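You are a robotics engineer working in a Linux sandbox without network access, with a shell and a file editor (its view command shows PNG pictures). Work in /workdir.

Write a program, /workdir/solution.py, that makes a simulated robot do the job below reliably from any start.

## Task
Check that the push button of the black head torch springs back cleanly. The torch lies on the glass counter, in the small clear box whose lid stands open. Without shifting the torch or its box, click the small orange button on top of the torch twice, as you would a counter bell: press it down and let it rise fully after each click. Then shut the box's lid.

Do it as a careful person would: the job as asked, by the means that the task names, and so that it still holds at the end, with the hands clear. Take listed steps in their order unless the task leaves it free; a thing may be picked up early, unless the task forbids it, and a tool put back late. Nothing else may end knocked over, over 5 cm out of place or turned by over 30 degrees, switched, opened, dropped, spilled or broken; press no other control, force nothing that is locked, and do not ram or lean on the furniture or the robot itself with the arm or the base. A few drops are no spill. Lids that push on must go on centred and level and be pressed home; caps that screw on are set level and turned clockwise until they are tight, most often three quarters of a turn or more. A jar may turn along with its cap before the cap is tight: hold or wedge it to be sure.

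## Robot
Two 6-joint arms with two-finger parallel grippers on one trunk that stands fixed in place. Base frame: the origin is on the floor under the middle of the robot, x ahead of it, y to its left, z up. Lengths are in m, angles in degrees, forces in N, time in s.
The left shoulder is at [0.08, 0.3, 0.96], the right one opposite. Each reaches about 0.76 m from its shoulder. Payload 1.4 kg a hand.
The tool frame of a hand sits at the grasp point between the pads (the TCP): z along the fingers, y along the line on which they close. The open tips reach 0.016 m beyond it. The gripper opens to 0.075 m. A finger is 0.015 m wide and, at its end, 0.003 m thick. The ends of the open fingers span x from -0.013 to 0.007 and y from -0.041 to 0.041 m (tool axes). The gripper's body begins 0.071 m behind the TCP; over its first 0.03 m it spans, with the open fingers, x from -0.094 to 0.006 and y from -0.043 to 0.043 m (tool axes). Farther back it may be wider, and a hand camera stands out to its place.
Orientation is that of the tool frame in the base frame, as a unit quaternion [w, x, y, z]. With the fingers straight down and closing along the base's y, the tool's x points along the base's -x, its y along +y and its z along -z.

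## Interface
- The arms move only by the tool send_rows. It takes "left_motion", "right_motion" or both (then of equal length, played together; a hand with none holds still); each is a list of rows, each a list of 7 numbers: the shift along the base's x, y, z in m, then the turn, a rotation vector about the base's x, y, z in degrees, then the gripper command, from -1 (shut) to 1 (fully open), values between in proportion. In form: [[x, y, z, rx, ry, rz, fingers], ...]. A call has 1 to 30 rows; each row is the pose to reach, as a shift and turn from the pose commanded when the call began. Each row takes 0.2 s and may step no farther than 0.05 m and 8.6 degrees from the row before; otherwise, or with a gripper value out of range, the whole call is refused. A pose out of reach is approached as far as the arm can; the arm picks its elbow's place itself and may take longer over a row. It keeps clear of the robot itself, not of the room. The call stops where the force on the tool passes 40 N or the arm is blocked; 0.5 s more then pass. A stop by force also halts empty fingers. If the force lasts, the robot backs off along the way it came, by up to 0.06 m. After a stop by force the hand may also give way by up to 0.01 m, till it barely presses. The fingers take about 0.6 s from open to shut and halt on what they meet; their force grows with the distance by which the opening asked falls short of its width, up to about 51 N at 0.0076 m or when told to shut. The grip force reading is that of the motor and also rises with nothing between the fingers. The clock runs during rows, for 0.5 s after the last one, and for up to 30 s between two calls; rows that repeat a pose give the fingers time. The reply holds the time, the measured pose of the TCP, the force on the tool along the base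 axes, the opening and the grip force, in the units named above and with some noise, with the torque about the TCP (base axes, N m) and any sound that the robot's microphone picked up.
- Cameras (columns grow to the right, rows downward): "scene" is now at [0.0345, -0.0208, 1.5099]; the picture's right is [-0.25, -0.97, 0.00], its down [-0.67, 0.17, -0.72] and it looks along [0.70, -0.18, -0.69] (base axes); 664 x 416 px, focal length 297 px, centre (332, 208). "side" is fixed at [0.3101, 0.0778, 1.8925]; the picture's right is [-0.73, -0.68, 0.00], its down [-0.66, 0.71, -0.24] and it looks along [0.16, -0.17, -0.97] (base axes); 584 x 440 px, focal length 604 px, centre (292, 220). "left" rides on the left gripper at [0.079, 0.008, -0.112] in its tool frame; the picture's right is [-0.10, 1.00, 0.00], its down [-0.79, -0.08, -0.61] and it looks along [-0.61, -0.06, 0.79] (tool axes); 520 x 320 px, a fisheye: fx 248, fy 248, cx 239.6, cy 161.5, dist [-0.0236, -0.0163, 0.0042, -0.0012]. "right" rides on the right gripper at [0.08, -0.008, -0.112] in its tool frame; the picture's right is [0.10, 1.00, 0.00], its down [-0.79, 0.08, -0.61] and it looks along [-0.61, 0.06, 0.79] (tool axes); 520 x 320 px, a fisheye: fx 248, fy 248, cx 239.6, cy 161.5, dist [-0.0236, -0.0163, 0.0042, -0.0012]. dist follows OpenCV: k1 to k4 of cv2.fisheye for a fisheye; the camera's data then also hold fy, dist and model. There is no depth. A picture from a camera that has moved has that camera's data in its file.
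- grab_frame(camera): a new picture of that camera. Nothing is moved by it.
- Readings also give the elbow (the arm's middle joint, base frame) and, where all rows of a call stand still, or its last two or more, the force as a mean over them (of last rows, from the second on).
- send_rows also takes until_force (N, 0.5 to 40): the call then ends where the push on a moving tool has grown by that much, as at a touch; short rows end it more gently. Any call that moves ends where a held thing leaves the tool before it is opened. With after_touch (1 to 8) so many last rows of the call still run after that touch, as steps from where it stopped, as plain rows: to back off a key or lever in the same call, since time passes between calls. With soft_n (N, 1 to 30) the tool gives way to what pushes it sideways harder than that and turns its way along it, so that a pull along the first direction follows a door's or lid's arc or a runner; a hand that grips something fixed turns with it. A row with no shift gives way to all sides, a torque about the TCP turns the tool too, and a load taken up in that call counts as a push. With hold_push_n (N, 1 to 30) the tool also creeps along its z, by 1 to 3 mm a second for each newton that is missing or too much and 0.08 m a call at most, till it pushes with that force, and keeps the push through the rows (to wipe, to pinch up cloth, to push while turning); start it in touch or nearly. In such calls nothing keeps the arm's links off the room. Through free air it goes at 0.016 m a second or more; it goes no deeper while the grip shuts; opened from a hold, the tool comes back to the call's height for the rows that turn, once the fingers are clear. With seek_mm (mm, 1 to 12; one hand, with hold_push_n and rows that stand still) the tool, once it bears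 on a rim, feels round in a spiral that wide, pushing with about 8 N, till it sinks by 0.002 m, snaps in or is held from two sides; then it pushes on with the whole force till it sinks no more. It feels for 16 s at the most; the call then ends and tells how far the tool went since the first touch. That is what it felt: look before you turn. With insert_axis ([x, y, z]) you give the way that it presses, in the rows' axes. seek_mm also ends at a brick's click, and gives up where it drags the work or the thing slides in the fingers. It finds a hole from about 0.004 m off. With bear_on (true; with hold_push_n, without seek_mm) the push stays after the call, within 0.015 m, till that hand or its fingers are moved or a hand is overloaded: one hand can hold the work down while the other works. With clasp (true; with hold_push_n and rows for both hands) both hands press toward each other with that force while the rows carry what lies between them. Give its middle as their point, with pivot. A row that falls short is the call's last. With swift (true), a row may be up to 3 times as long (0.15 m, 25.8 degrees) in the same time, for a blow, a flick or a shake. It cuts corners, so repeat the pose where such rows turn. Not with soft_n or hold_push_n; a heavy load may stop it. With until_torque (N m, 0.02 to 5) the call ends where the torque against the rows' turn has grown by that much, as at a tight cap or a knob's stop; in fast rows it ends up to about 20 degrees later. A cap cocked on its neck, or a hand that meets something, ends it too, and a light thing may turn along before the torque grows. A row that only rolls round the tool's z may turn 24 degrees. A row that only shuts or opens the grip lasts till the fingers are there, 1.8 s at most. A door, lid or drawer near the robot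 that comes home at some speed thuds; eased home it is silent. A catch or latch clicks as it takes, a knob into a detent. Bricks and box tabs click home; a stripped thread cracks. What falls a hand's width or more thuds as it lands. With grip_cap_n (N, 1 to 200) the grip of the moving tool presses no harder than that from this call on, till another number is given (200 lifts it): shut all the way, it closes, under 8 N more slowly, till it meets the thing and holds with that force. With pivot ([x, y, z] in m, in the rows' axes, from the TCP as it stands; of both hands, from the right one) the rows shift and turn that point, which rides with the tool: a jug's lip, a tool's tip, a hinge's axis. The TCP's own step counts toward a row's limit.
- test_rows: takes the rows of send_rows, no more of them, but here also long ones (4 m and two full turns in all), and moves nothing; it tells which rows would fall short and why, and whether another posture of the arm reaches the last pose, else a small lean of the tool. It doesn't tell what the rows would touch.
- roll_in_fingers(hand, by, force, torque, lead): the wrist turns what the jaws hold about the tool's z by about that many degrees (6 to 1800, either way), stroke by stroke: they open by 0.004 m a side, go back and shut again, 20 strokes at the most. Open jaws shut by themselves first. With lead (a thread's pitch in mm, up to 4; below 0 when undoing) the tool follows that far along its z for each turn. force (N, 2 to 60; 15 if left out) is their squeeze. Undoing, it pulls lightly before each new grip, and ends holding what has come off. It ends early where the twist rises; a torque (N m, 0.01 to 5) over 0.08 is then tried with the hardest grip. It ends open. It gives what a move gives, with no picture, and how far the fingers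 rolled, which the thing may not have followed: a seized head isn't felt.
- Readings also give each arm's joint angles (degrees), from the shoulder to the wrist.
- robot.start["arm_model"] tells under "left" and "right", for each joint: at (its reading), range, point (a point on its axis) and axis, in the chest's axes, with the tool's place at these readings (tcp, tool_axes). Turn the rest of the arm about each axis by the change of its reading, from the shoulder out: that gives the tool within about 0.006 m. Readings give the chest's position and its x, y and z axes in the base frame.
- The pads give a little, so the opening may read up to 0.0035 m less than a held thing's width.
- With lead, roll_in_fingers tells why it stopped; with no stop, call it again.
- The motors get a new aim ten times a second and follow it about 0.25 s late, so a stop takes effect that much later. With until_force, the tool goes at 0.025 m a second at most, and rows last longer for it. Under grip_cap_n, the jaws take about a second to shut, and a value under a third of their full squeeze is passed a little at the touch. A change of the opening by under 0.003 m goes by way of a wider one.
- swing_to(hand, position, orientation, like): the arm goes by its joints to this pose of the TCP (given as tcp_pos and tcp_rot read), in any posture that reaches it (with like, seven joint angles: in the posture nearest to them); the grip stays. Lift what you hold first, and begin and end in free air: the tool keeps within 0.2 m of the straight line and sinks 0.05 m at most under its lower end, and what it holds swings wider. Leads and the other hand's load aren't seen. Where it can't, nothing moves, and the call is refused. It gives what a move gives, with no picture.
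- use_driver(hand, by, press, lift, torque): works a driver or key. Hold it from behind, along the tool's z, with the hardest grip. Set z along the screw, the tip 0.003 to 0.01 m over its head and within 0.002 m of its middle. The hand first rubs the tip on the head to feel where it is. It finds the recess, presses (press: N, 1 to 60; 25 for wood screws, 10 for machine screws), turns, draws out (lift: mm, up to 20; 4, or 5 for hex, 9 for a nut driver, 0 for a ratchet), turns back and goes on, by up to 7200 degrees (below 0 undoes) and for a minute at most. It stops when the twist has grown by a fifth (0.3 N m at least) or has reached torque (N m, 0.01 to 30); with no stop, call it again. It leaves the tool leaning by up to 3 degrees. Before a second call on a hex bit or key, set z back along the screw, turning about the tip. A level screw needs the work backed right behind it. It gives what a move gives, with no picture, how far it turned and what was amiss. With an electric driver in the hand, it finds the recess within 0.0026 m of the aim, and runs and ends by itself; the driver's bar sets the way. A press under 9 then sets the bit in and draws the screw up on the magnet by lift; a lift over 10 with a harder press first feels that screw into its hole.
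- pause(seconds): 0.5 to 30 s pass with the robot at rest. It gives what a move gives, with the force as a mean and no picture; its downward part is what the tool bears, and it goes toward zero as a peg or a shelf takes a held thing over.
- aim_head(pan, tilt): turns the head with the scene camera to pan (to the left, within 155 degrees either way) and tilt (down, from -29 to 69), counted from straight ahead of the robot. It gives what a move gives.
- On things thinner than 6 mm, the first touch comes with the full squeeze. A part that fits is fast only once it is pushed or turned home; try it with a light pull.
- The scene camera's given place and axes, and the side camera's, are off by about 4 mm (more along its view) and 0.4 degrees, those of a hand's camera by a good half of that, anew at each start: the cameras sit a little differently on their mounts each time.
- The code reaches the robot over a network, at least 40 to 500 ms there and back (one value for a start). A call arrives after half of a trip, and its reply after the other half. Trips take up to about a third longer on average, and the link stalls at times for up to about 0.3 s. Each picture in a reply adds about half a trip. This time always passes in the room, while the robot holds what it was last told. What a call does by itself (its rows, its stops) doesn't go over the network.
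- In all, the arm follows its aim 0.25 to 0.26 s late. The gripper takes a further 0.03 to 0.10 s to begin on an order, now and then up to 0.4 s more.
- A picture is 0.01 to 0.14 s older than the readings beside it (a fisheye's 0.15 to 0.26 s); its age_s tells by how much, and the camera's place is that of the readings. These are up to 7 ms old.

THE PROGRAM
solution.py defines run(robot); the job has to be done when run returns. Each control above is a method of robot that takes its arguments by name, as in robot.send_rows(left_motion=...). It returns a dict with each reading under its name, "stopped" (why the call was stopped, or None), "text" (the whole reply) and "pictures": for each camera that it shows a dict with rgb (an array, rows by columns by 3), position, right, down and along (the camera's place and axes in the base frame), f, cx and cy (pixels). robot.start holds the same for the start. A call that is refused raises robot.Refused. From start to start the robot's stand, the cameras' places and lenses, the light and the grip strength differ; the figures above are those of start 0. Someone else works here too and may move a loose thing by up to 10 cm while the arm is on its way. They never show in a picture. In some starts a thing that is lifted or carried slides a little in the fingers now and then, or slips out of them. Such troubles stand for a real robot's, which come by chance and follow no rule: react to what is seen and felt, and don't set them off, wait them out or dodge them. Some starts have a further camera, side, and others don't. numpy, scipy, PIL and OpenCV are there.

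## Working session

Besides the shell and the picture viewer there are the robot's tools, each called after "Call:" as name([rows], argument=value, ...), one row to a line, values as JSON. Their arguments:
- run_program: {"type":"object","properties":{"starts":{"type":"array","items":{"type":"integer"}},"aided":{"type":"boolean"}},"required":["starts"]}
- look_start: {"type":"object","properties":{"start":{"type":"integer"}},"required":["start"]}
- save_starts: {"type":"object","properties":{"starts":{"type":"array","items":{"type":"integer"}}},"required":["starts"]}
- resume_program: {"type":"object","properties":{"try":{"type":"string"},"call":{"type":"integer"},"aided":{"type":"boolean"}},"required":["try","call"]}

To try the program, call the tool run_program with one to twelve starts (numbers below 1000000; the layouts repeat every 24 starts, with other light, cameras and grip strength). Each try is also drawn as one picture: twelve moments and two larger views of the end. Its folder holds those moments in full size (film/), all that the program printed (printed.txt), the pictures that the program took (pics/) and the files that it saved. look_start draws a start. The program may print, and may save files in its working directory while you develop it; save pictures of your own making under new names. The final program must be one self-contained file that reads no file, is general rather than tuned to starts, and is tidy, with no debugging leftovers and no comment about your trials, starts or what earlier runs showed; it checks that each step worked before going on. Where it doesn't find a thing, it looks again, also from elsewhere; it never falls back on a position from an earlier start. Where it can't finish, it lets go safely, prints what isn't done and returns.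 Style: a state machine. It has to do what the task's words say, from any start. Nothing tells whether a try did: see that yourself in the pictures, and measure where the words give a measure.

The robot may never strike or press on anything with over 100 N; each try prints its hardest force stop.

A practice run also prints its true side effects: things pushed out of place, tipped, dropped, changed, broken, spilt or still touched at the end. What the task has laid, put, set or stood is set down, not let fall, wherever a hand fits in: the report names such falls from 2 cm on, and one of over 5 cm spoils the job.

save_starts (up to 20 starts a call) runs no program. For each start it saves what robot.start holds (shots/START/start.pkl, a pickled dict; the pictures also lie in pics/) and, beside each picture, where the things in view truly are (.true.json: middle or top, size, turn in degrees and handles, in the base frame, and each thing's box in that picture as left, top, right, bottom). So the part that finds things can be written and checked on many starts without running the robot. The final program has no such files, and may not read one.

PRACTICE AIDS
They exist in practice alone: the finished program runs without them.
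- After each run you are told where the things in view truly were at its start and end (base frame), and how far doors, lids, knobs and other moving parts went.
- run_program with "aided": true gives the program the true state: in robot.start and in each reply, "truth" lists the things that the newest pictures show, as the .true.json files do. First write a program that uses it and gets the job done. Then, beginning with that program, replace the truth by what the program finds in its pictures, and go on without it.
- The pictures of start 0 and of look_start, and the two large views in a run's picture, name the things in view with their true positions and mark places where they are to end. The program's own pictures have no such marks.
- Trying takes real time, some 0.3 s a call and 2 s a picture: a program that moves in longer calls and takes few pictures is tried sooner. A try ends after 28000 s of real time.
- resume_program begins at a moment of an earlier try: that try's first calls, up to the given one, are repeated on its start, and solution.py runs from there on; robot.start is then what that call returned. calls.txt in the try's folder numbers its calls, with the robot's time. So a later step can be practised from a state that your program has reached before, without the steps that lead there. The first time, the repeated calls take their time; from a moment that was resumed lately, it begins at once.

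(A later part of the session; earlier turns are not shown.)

Call:
run_program(starts=[212,213,214,215,216,217,218,219,220,221,222,223])

```text
start 212: the program ran to its end; ended at 104 s after 60 calls; force stops 0; side effects: none; picture: runs/033_start212/film.png
truly, at the start (base frame, m): torch box lid middle [0.545, -0.049, 0.993], turned to 105.0 degrees (shut 0.0, open 105.0); head torch middle [0.544, 0.02, 0.923], turned -90.0 degrees; clear torch box middle [0.545, 0.02, 0.923], turned -90.0 degrees; silver middle frame middle [0.646, 0.212, 0.903], turned -2.0 degrees; phone battery middle [0.692, -0.171, 0.907], turned -36.0 degrees; white foam sheet middle [0.685, -0.195, 0.766], turned -90.0 degrees; grey back cover middle [0.651, 0.037, 0.901], turned -179.0 degrees; red work mat top [0.713, -0.273, 0.903], turned -90.0 degrees; opened phone middle [0.699, -0.161, 0.908], turned -36.0 degrees; plum 6.5 inch screen guard middle [0.7, -0.364, 0.9], turned -77.0 degrees; white foam sheet middle [0.712, 0.26, 0.766], turned -90.0 degrees
truly, at the end (base frame, m): torch button middle [0.538, 0.02, 0.939], slid to -0.0 (shut 0.0, open 0.002); torch box lid middle [0.545, 0.022, 0.953], turned to -0.0 degrees (shut 0.0, open 105.0); head torch middle [0.544, 0.02, 0.923], turned -90.0 degrees; clear torch box middle [0.545, 0.02, 0.923], turned -90.0 degrees; silver middle frame middle [0.646, 0.212, 0.903], turned -2.0 degrees; phone battery middle [0.692, -0.171, 0.907], turned -36.0 degrees; opened phone middle [0.699, -0.161, 0.908], turned -36.0 degrees; grey back cover middle [0.651, 0.037, 0.901], turned -179.0 degrees; red work mat top [0.713, -0.273, 0.903], turned -90.0 degrees; plum 6.5 inch screen guard middle [0.7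, -0.364, 0.9], turned -77.0 degrees
truly, parts that move: torch box lid turns from 0 (shut) to 105 (open) degrees: 105 at the start, -0 to 105 on the way, -0 at the end; tweezers leg turns from 0 (shut) to 3 (open) degrees: 3 at the start, 3 to 3 on the way, 3 at the end; swivel cap turns from 0 (shut) to 360 (open) degrees: 0 at the start, 0 to 0 on the way, 0 at the end; torch button slides from 0 (shut) to 2 (open) mm: -0 at the start, -0 to 1.5 on the way, -0 at the end
Done: the button was clicked twice and the lid is shut.

start 213: the program ran to its end; ended at 86 s after 46 calls; force stops 0; side effects: none; picture: runs/033_start213/film.png
truly, at the start (base frame, m): torch box lid middle [0.495, -0.049, 0.993], turned to 105.0 degrees (shut 0.0, open 105.0); silver middle frame middle [0.596, 0.212, 0.903], turned -2.0 degrees; head torch middle [0.494, 0.02, 0.923], turned -90.0 degrees; clear torch box middle [0.495, 0.02, 0.923], turned -90.0 degrees; grey back cover middle [0.601, 0.037, 0.901], turned -179.0 degrees; gold-edged phone case middle [0.715, 0.326, 0.905], turned -25.0 degrees; plum 6.5 inch screen guard middle [0.65, -0.364, 0.9], turned -77.0 degrees; old screen middle [0.661, -0.465, 0.901], turned -91.0 degrees; white glue tube middle [0.67, -0.461, 0.914], turned -78.0 degrees; white foam sheet middle [0.662, 0.26, 0.766], turned -90.0 degrees
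truly, at the end (base frame, m): torch button middle [0.488, 0.02, 0.939], slid to -0.0 (shut 0.0, open 0.002); torch box lid middle [0.495, 0.022, 0.953], turned to -0.0 degrees (shut 0.0, open 105.0); silver middle frame middle [0.596, 0.212, 0.903], turned -2.0 degrees; head torch middle [0.494, 0.02, 0.923], turned -90.0 degrees; clear torch box middle [0.495, 0.02, 0.923], turned -90.0 degrees; grey back cover middle [0.601, 0.037, 0.901], turned -179.0 degrees; gold-edged phone case middle [0.715, 0.326, 0.905], turned -25.0 degrees; plum 6.5 inch screen guard middle [0.65, -0.364, 0.9], turned -77.0 degrees; old screen middle [0.661, -0.465, 0.901], turned -91.0 degrees; white glue tube middle [0.67, -0.461, 0.914], turned -78.0 degrees; white foam sheet middle [0.662, 0.26, 0.766], turned -90.0 degrees
truly, parts that move: torch box lid turns from 0 (shut) to 105 (open) degrees: 105 at the start, -0 to 105 on the way, -0 at the end; tweezers leg turns from 0 (shut) to 3 (open) degrees: 3 at the start, 3 to 3 on the way, 3 at the end; swivel cap turns from 0 (shut) to 360 (open) degrees: 0 at the start, 0 to 0 on the way, 0 at the end; torch button slides from 0 (shut) to 2 (open) mm: -0 at the start, -0 to 1.5 on the way, -0 at the end
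Done: the button was clicked twice and the lid is shut.

start 214: the program ran to its end; ended at 91 s after 46 calls; force stops 0; side effects: none; picture: runs/033_start214/film.png
truly, at the start (base frame, m): torch box lid middle [0.495, -0.049, 0.993], turned to 105.0 degrees (shut 0.0, open 105.0); silver middle frame middle [0.596, 0.212, 0.903], turned -2.0 degrees; head torch middle [0.494, 0.02, 0.923], turned -90.0 degrees; clear torch box middle [0.495, 0.02, 0.923], turned -90.0 degrees; grey back cover middle [0.601, 0.037, 0.901], turned -179.0 degrees; gold-edged phone case middle [0.715, 0.326, 0.905], turned -25.0 degrees; red peel tab middle [0.707, 0.172, 0.909], turned -161.0 degrees; old screen middle [0.661, -0.465, 0.901], turned -91.0 degrees; plum 6.5 inch screen guard middle [0.65, -0.364, 0.9], turned -77.0 degrees; white foam sheet middle [0.662, 0.26, 0.766], turned -90.0 degrees
truly, at the end (base frame, m): torch button middle [0.487, 0.02, 0.939], slid to -0.0 (shut 0.0, open 0.002); torch box lid middle [0.495, 0.022, 0.953], turned to -0.0 degrees (shut 0.0, open 105.0); silver middle frame middle [0.596, 0.212, 0.903], turned -2.0 degrees; head torch middle [0.494, 0.02, 0.923], turned -90.0 degrees; clear torch box middle [0.495, 0.02, 0.923], turned -90.0 degrees; grey back cover middle [0.601, 0.037, 0.901], turned -179.0 degrees; gold-edged phone case middle [0.715, 0.326, 0.905], turned -25.0 degrees; red peel tab middle [0.707, 0.172, 0.909], turned -161.0 degrees; old screen middle [0.661, -0.465, 0.901], turned -91.0 degrees; plum 6.5 inch screen guard middle [0.65, -0.364, 0.9], turned -77.0 degrees; white foam sheet middle [0.662, 0.26, 0.766], turned -90.0 degrees; white glue tube middle [0.67, -0.461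, 0.914], turned -78.0 degrees
truly, parts that move: torch box lid turns from 0 (shut) to 105 (open) degrees: 105 at the start, -0 to 105 on the way, -0 at the end; tweezers leg turns from 0 (shut) to 3 (open) degrees: 3 at the start, 3 to 3 on the way, 3 at the end; swivel cap turns from 0 (shut) to 360 (open) degrees: 0 at the start, 0 to 0 on the way, 0 at the end; torch button slides from 0 (shut) to 2 (open) mm: -0 at the start, -0 to 1.5 on the way, -0 at the end
Done: the button was clicked twice and the lid is shut.

start 215: the program ran to its end; ended at 85 s after 40 calls; force stops 0; side effects: none; picture: runs/033_start215/film.png
truly, at the start (base frame, m): torch box lid middle [0.495, -0.049, 0.993], turned to 105.0 degrees (shut 0.0, open 105.0); silver middle frame middle [0.596, 0.212, 0.903], turned -2.0 degrees; head torch middle [0.494, 0.02, 0.923], turned -90.0 degrees; clear torch box middle [0.495, 0.02, 0.923], turned -90.0 degrees; grey back cover middle [0.601, 0.037, 0.901], turned -179.0 degrees; gold-edged phone case middle [0.715, 0.326, 0.905], turned -25.0 degrees; red peel tab middle [0.707, 0.172, 0.909], turned -161.0 degrees; old screen middle [0.661, -0.465, 0.901], turned -91.0 degrees; plum 6.5 inch screen guard middle [0.65, -0.364, 0.9], turned -77.0 degrees; white foam sheet middle [0.662, 0.26, 0.766], turned -90.0 degrees
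truly, at the end (base frame, m): torch button middle [0.488, 0.02, 0.939], slid to -0.0 (shut 0.0, open 0.002); torch box lid middle [0.495, 0.022, 0.953], turned to -0.0 degrees (shut 0.0, open 105.0); silver middle frame middle [0.596, 0.212, 0.903], turned -2.0 degrees; head torch middle [0.494, 0.02, 0.923], turned -90.0 degrees; clear torch box middle [0.495, 0.02, 0.923], turned -90.0 degrees; grey back cover middle [0.601, 0.037, 0.901], turned -179.0 degrees; gold-edged phone case middle [0.715, 0.326, 0.905], turned -25.0 degrees; red peel tab middle [0.707, 0.172, 0.909], turned -161.0 degrees; old screen middle [0.661, -0.465, 0.901], turned -91.0 degrees; plum 6.5 inch screen guard middle [0.65, -0.364, 0.9], turned -77.0 degrees; white foam sheet middle [0.662, 0.26, 0.766], turned -90.0 degrees; white glue tube middle [0.67, -0.461, 0.914], turned -78.0 degrees
truly, parts that move: torch box lid turns from 0 (shut) to 105 (open) degrees: 105 at the start, -0 to 105 on the way, -0 at the end; tweezers leg turns from 0 (shut) to 3 (open) degrees: 3 at the start, 3 to 3 on the way, 3 at the end; swivel cap turns from 0 (shut) to 360 (open) degrees: 0 at the start, 0 to 0 on the way, 0 at the end; torch button slides from 0 (shut) to 2 (open) mm: -0 at the start, -0 to 1.5 on the way, -0 at the end
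Done: the button was clicked twice and the lid is shut.

start 216: the program ran to its end; ended at 95 s after 51 calls; force stops 0; side effects: none; picture: runs/033_start216/film.png
truly, at the start (base frame, m): torch box lid middle [0.545, -0.099, 0.993], turned to 105.0 degrees (shut 0.0, open 105.0); head torch middle [0.544, -0.03, 0.923], turned -90.0 degrees; clear torch box middle [0.545, -0.03, 0.923], turned -90.0 degrees; silver middle frame middle [0.646, 0.162, 0.903], turned -2.0 degrees; phone battery middle [0.692, -0.221, 0.907], turned -36.0 degrees; white foam sheet middle [0.685, -0.245, 0.766], turned -90.0 degrees; opened phone middle [0.699, -0.211, 0.908], turned -36.0 degrees; red work mat top [0.713, -0.323, 0.903], turned -90.0 degrees; grey back cover middle [0.651, -0.013, 0.901], turned -179.0 degrees; plum 6.5 inch screen guard middle [0.7, -0.414, 0.9], turned -77.0 degrees; white foam sheet middle [0.712, 0.21, 0.766], turned -90.0 degrees
truly, at the end (base frame, m): torch button middle [0.538, -0.03, 0.939], slid to -0.0 (shut 0.0, open 0.002); torch box lid middle [0.545, -0.028, 0.953], turned to -0.0 degrees (shut 0.0, open 105.0); head torch middle [0.544, -0.03, 0.923], turned -90.0 degrees; clear torch box middle [0.545, -0.03, 0.923], turned -90.0 degrees; silver middle frame middle [0.646, 0.162, 0.903], turned -2.0 degrees; phone battery middle [0.692, -0.221, 0.907], turned -36.0 degrees; opened phone middle [0.699, -0.211, 0.908], turned -36.0 degrees; red work mat top [0.713, -0.323, 0.903], turned -90.0 degrees; grey back cover middle [0.651, -0.013, 0.901], turned -179.0 degrees; plum 6.5 inch screen guard middle [0.7, -0.414, 0.9], turned -77.0 degrees
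truly, parts that move: torch box lid turns from 0 (shut) to 105 (open) degrees: 105 at the start, -0 to 105 on the way, -0 at the end; tweezers leg turns from 0 (shut) to 3 (open) degrees: 3 at the start, 3 to 3 on the way, 3 at the end; swivel cap turns from 0 (shut) to 360 (open) degrees: 0 at the start, 0 to 0 on the way, 0 at the end; torch button slides from 0 (shut) to 2 (open) mm: -0 at the start, -0 to 1.5 on the way, -0 at the end
Done: the button was clicked twice and the lid is shut.

start 217: the program ran to its end; ended at 98 s after 58 calls; force stops 0; side effects: none; picture: runs/033_start217/film.png
truly, at the start (base frame, m): torch box lid middle [0.595, -0.049, 0.993], turned to 105.0 degrees (shut 0.0, open 105.0); silver middle frame middle [0.696, 0.212, 0.903], turned -2.0 degrees; head torch middle [0.594, 0.02, 0.923], turned -90.0 degrees; clear torch box middle [0.595, 0.02, 0.923], turned -90.0 degrees; plum 6.5 inch screen guard middle [0.75, -0.364, 0.9], turned -77.0 degrees
truly, at the end (base frame, m): torch button middle [0.588, 0.02, 0.939], slid to -0.0 (shut 0.0, open 0.002); torch box lid middle [0.595, 0.022, 0.953], turned to -0.0 degrees (shut 0.0, open 105.0); head torch middle [0.594, 0.02, 0.923], turned -90.0 degrees; clear torch box middle [0.595, 0.02, 0.923], turned -90.0 degrees; silver middle frame middle [0.696, 0.212, 0.903], turned -2.0 degrees
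truly, parts that move: torch box lid turns from 0 (shut) to 105 (open) degrees: 105 at the start, -0 to 105 on the way, -0 at the end; tweezers leg turns from 0 (shut) to 3 (open) degrees: 3 at the start, 3 to 3 on the way, 3 at the end; swivel cap turns from 0 (shut) to 360 (open) degrees: 0 at the start, 0 to 0 on the way, 0 at the end; torch button slides from 0 (shut) to 2 (open) mm: -0 at the start, -0 to 1.5 on the way, -0 at the end
Done: the button was clicked twice and the lid is shut.

start 218: the program ran to its end; ended at 96 s after 50 calls; force stops 0; side effects: none; picture: runs/033_start218/film.png
truly, at the start (base frame, m): torch box lid middle [0.545, -0.049, 0.993], turned to 105.0 degrees (shut 0.0, open 105.0); head torch middle [0.544, 0.02, 0.923], turned -90.0 degrees; clear torch box middle [0.545, 0.02, 0.923], turned -90.0 degrees; silver middle frame middle [0.646, 0.212, 0.903], turned -2.0 degrees; phone battery middle [0.692, -0.171, 0.907], turned -36.0 degrees; white foam sheet middle [0.685, -0.195, 0.766], turned -90.0 degrees; grey back cover middle [0.651, 0.037, 0.901], turned -179.0 degrees; red work mat top [0.713, -0.273, 0.903], turned -90.0 degrees; opened phone middle [0.699, -0.161, 0.908], turned -36.0 degrees; plum 6.5 inch screen guard middle [0.7, -0.364, 0.9], turned -77.0 degrees; white foam sheet middle [0.712, 0.26, 0.766], turned -90.0 degrees
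truly, at the end (base frame, m): torch button middle [0.537, 0.02, 0.939], slid to -0.0 (shut 0.0, open 0.002); torch box lid middle [0.545, 0.022, 0.953], turned to -0.0 degrees (shut 0.0, open 105.0); head torch middle [0.544, 0.02, 0.923], turned -90.0 degrees; clear torch box middle [0.545, 0.02, 0.923], turned -90.0 degrees; silver middle frame middle [0.646, 0.212, 0.903], turned -2.0 degrees; phone battery middle [0.692, -0.171, 0.907], turned -36.0 degrees; grey back cover middle [0.651, 0.037, 0.901], turned -179.0 degrees; opened phone middle [0.699, -0.161, 0.908], turned -36.0 degrees; red work mat top [0.713, -0.273, 0.903], turned -90.0 degrees; plum 6.5 inch screen guard middle [0.7, -0.364, 0.9], turned -77.0 degrees
truly, parts that move: torch box lid turns from 0 (shut) to 105 (open) degrees: 105 at the start, -0 to 105 on the way, -0 at the end; tweezers leg turns from 0 (shut) to 3 (open) degrees: 3 at the start, 3 to 3 on the way, 3 at the end; swivel cap turns from 0 (shut) to 360 (open) degrees: 0 at the start, 0 to 0 on the way, 0 at the end; torch button slides from 0 (shut) to 2 (open) mm: -0 at the start, -0 to 1.5 on the way, -0 at the end
Done: the button was clicked twice and the lid is shut.

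start 219: the program ran to its end; ended at 92 s after 52 calls; force stops 0; side effects: none; picture: runs/033_start219/film.png
truly, at the start (base frame, m): torch box lid middle [0.545, -0.099, 0.993], turned to 105.0 degrees (shut 0.0, open 105.0); head torch middle [0.544, -0.03, 0.923], turned -90.0 degrees; clear torch box middle [0.545, -0.03, 0.923], turned -90.0 degrees; silver middle frame middle [0.646, 0.162, 0.903], turned -2.0 degrees; phone battery middle [0.692, -0.221, 0.907], turned -36.0 degrees; white foam sheet middle [0.685, -0.245, 0.766], turned -90.0 degrees; opened phone middle [0.699, -0.211, 0.908], turned -36.0 degrees; red work mat top [0.713, -0.323, 0.903], turned -90.0 degrees; grey back cover middle [0.651, -0.013, 0.901], turned -179.0 degrees; white foam sheet middle [0.712, 0.21, 0.766], turned -90.0 degrees; plum 6.5 inch screen guard middle [0.7, -0.414, 0.9], turned -77.0 degrees
truly, at the end (base frame, m): torch button middle [0.538, -0.03, 0.939], slid to -0.0 (shut 0.0, open 0.002); torch box lid middle [0.545, -0.028, 0.953], turned to -0.0 degrees (shut 0.0, open 105.0); head torch middle [0.544, -0.03, 0.923], turned -90.0 degrees; clear torch box middle [0.545, -0.03, 0.923], turned -90.0 degrees; silver middle frame middle [0.646, 0.162, 0.903], turned -2.0 degrees; phone battery middle [0.692, -0.221, 0.907], turned -36.0 degrees; opened phone middle [0.699, -0.211, 0.908], turned -36.0 degrees; red work mat top [0.713, -0.323, 0.903], turned -90.0 degrees; grey back cover middle [0.651, -0.013, 0.901], turned -179.0 degrees
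truly, parts that move: torch box lid turns from 0 (shut) to 105 (open) degrees: 105 at the start, -0 to 105 on the way, -0 at the end; tweezers leg turns from 0 (shut) to 3 (open) degrees: 3 at the start, 3 to 3 on the way, 3 at the end; swivel cap turns from 0 (shut) to 360 (open) degrees: 0 at the start, 0 to 0 on the way, 0 at the end; torch button slides from 0 (shut) to 2 (open) mm: -0 at the start, -0 to 1.5 on the way, -0 at the end
Done: the button was clicked twice and the lid is shut.

start 220: the program ran to its end; ended at 98 s after 48 calls; force stops 0; side effects: none; picture: runs/033_start220/film.png
truly, at the start (base frame, m): torch box lid middle [0.595, -0.049, 0.993], turned to 105.0 degrees (shut 0.0, open 105.0); silver middle frame middle [0.696, 0.212, 0.903], turned -2.0 degrees; head torch middle [0.594, 0.02, 0.923], turned -90.0 degrees; clear torch box middle [0.595, 0.02, 0.923], turned -90.0 degrees
truly, at the end (base frame, m): torch button middle [0.588, 0.02, 0.939], slid to -0.0 (shut 0.0, open 0.002); torch box lid middle [0.595, 0.022, 0.953], turned to -0.0 degrees (shut 0.0, open 105.0); head torch middle [0.594, 0.02, 0.923], turned -90.0 degrees; clear torch box middle [0.595, 0.02, 0.923], turned -90.0 degrees; silver middle frame middle [0.696, 0.212, 0.903], turned -2.0 degrees
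truly, parts that move: torch box lid turns from 0 (shut) to 105 (open) degrees: 105 at the start, -0 to 105 on the way, -0 at the end; tweezers leg turns from 0 (shut) to 3 (open) degrees: 3 at the start, 3 to 3 on the way, 3 at the end; swivel cap turns from 0 (shut) to 360 (open) degrees: 0 at the start, 0 to 0 on the way, 0 at the end; torch button slides from 0 (shut) to 2 (open) mm: -0 at the start, -0 to 1.5 on the way, -0 at the end
Done: the button was clicked twice and the lid is shut.

start 221: the program ran to its end; ended at 85 s after 44 calls; force stops 0; side effects: none; picture: runs/033_start221/film.png
truly, at the start (base frame, m): torch box lid middle [0.545, -0.049, 0.993], turned to 105.0 degrees (shut 0.0, open 105.0); head torch middle [0.544, 0.02, 0.923], turned -90.0 degrees; clear torch box middle [0.545, 0.02, 0.923], turned -90.0 degrees; silver middle frame middle [0.646, 0.212, 0.903], turned -2.0 degrees; phone battery middle [0.692, -0.171, 0.907], turned -36.0 degrees; white foam sheet middle [0.685, -0.195, 0.766], turned -90.0 degrees; grey back cover middle [0.651, 0.037, 0.901], turned -179.0 degrees; red work mat top [0.713, -0.273, 0.903], turned -90.0 degrees; opened phone middle [0.699, -0.161, 0.908], turned -36.0 degrees; plum 6.5 inch screen guard middle [0.7, -0.364, 0.9], turned -77.0 degrees; white foam sheet middle [0.712, 0.26, 0.766], turned -90.0 degrees
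truly, at the end (base frame, m): torch button middle [0.538, 0.02, 0.939], slid to -0.0 (shut 0.0, open 0.002); torch box lid middle [0.545, 0.022, 0.953], turned to -0.0 degrees (shut 0.0, open 105.0); head torch middle [0.544, 0.02, 0.923], turned -90.0 degrees; clear torch box middle [0.545, 0.02, 0.923], turned -90.0 degrees; silver middle frame middle [0.646, 0.212, 0.903], turned -2.0 degrees; phone battery middle [0.692, -0.171, 0.907], turned -36.0 degrees; grey back cover middle [0.651, 0.037, 0.901], turned -179.0 degrees; opened phone middle [0.699, -0.161, 0.908], turned -36.0 degrees; red work mat top [0.713, -0.273, 0.903], turned -90.0 degrees; plum 6.5 inch screen guard middle [0.7, -0.364, 0.9], turned -77.0 degrees
truly, parts that move: torch box lid turns from 0 (shut) to 105 (open) degrees: 105 at the start, -0 to 105 on the way, -0 at the end; tweezers leg turns from 0 (shut) to 3 (open) degrees: 3 at the start, 3 to 3 on the way, 3 at the end; swivel cap turns from 0 (shut) to 360 (open) degrees: 0 at the start, 0 to 0 on the way, 0 at the end; torch button slides from 0 (shut) to 2 (open) mm: -0 at the start, -0 to 1.5 on the way, -0 at the end
Done: the button was clicked twice and the lid is shut.

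start 222: the program ran to its end; ended at 101 s after 44 calls; force stops 0; side effects: none; picture: runs/033_start222/film.png
truly, at the start (base frame, m): torch box lid middle [0.595, -0.049, 0.993], turned to 105.0 degrees (shut 0.0, open 105.0); head torch middle [0.594, 0.02, 0.923], turned -90.0 degrees; silver middle frame middle [0.696, 0.212, 0.903], turned -2.0 degrees; clear torch box middle [0.595, 0.02, 0.923], turned -90.0 degrees; plum 6.5 inch screen guard middle [0.75, -0.364, 0.9], turned -77.0 degrees
truly, at the end (base frame, m): torch button middle [0.588, 0.019, 0.939], slid to -0.0 (shut 0.0, open 0.002); torch box lid middle [0.595, 0.022, 0.953], turned to -0.0 degrees (shut 0.0, open 105.0); head torch middle [0.594, 0.019, 0.923], turned -90.0 degrees; clear torch box middle [0.595, 0.02, 0.923], turned -90.0 degrees; silver middle frame middle [0.696, 0.212, 0.903], turned -2.0 degrees
truly, parts that move: torch box lid turns from 0 (shut) to 105 (open) degrees: 105 at the start, -0 to 105 on the way, -0 at the end; tweezers leg turns from 0 (shut) to 3 (open) degrees: 3 at the start, 3 to 3 on the way, 3 at the end; swivel cap turns from 0 (shut) to 360 (open) degrees: 0 at the start, 0 to 0 on the way, 0 at the end; torch button slides from 0 (shut) to 2 (open) mm: -0 at the start, -0 to 1.5 on the way, -0 at the end
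Done: the button was clicked twice and the lid is shut.

start 223: the program ran to its end; ended at 96 s after 58 calls; force stops 0; side effects: none; picture: runs/033_start223/film.png
truly, at the start (base frame, m): torch box lid middle [0.545, -0.049, 0.993], turned to 105.0 degrees (shut 0.0, open 105.0); head torch middle [0.544, 0.02, 0.923], turned -90.0 degrees; clear torch box middle [0.545, 0.02, 0.923], turned -90.0 degrees; silver middle frame middle [0.646, 0.212, 0.903], turned -2.0 degrees; phone battery middle [0.692, -0.171, 0.907], turned -36.0 degrees; white foam sheet middle [0.685, -0.195, 0.766], turned -90.0 degrees; grey back cover middle [0.651, 0.037, 0.901], turned -179.0 degrees; red work mat top [0.713, -0.273, 0.903], turned -90.0 degrees; opened phone middle [0.699, -0.161, 0.908], turned -36.0 degrees; plum 6.5 inch screen guard middle [0.7, -0.364, 0.9], turned -77.0 degrees; white foam sheet middle [0.712, 0.26, 0.766], turned -90.0 degrees
truly, at the end (base frame, m): torch button middle [0.538, 0.02, 0.939], slid to -0.0 (shut 0.0, open 0.002); torch box lid middle [0.545, 0.022, 0.953], turned to -0.0 degrees (shut 0.0, open 105.0); head torch middle [0.544, 0.02, 0.923], turned -90.0 degrees; clear torch box middle [0.545, 0.02, 0.923], turned -90.0 degrees; silver middle frame middle [0.646, 0.212, 0.903], turned -2.0 degrees; phone battery middle [0.692, -0.171, 0.907], turned -36.0 degrees; grey back cover middle [0.651, 0.037, 0.901], turned -179.0 degrees; opened phone middle [0.699, -0.161, 0.908], turned -36.0 degrees; red work mat top [0.713, -0.273, 0.903], turned -90.0 degrees; plum 6.5 inch screen guard middle [0.7, -0.364, 0.9], turned -77.0 degrees
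truly, parts that move: torch box lid turns from 0 (shut) to 105 (open) degrees: 105 at the start, -0 to 105 on the way, -0 at the end; tweezers leg turns from 0 (shut) to 3 (open) degrees: 3 at the start, 3 to 3 on the way, 3 at the end; swivel cap turns from 0 (shut) to 360 (open) degrees: 0 at the start, 0 to 0 on the way, 0 at the end; torch button slides from 0 (shut) to 2 (open) mm: -0 at the start, -0 to 1.5 on the way, -0 at the end
Done: the button was clicked twice and the lid is shut.
```

```bash
cd /workdir && cat runs/032_*/printed.txt runs/033_*/printed.txt | sort | uniq -c; md5sum solution.py runs/032_*/solution.py runs/033_*/solution.py | cut -d' ' -f1 | sort | uniq -c
```

```text
     24 Done: the button was clicked twice and the lid is shut.
     25 44a9b521a816b505f30fd59e175e55da
```

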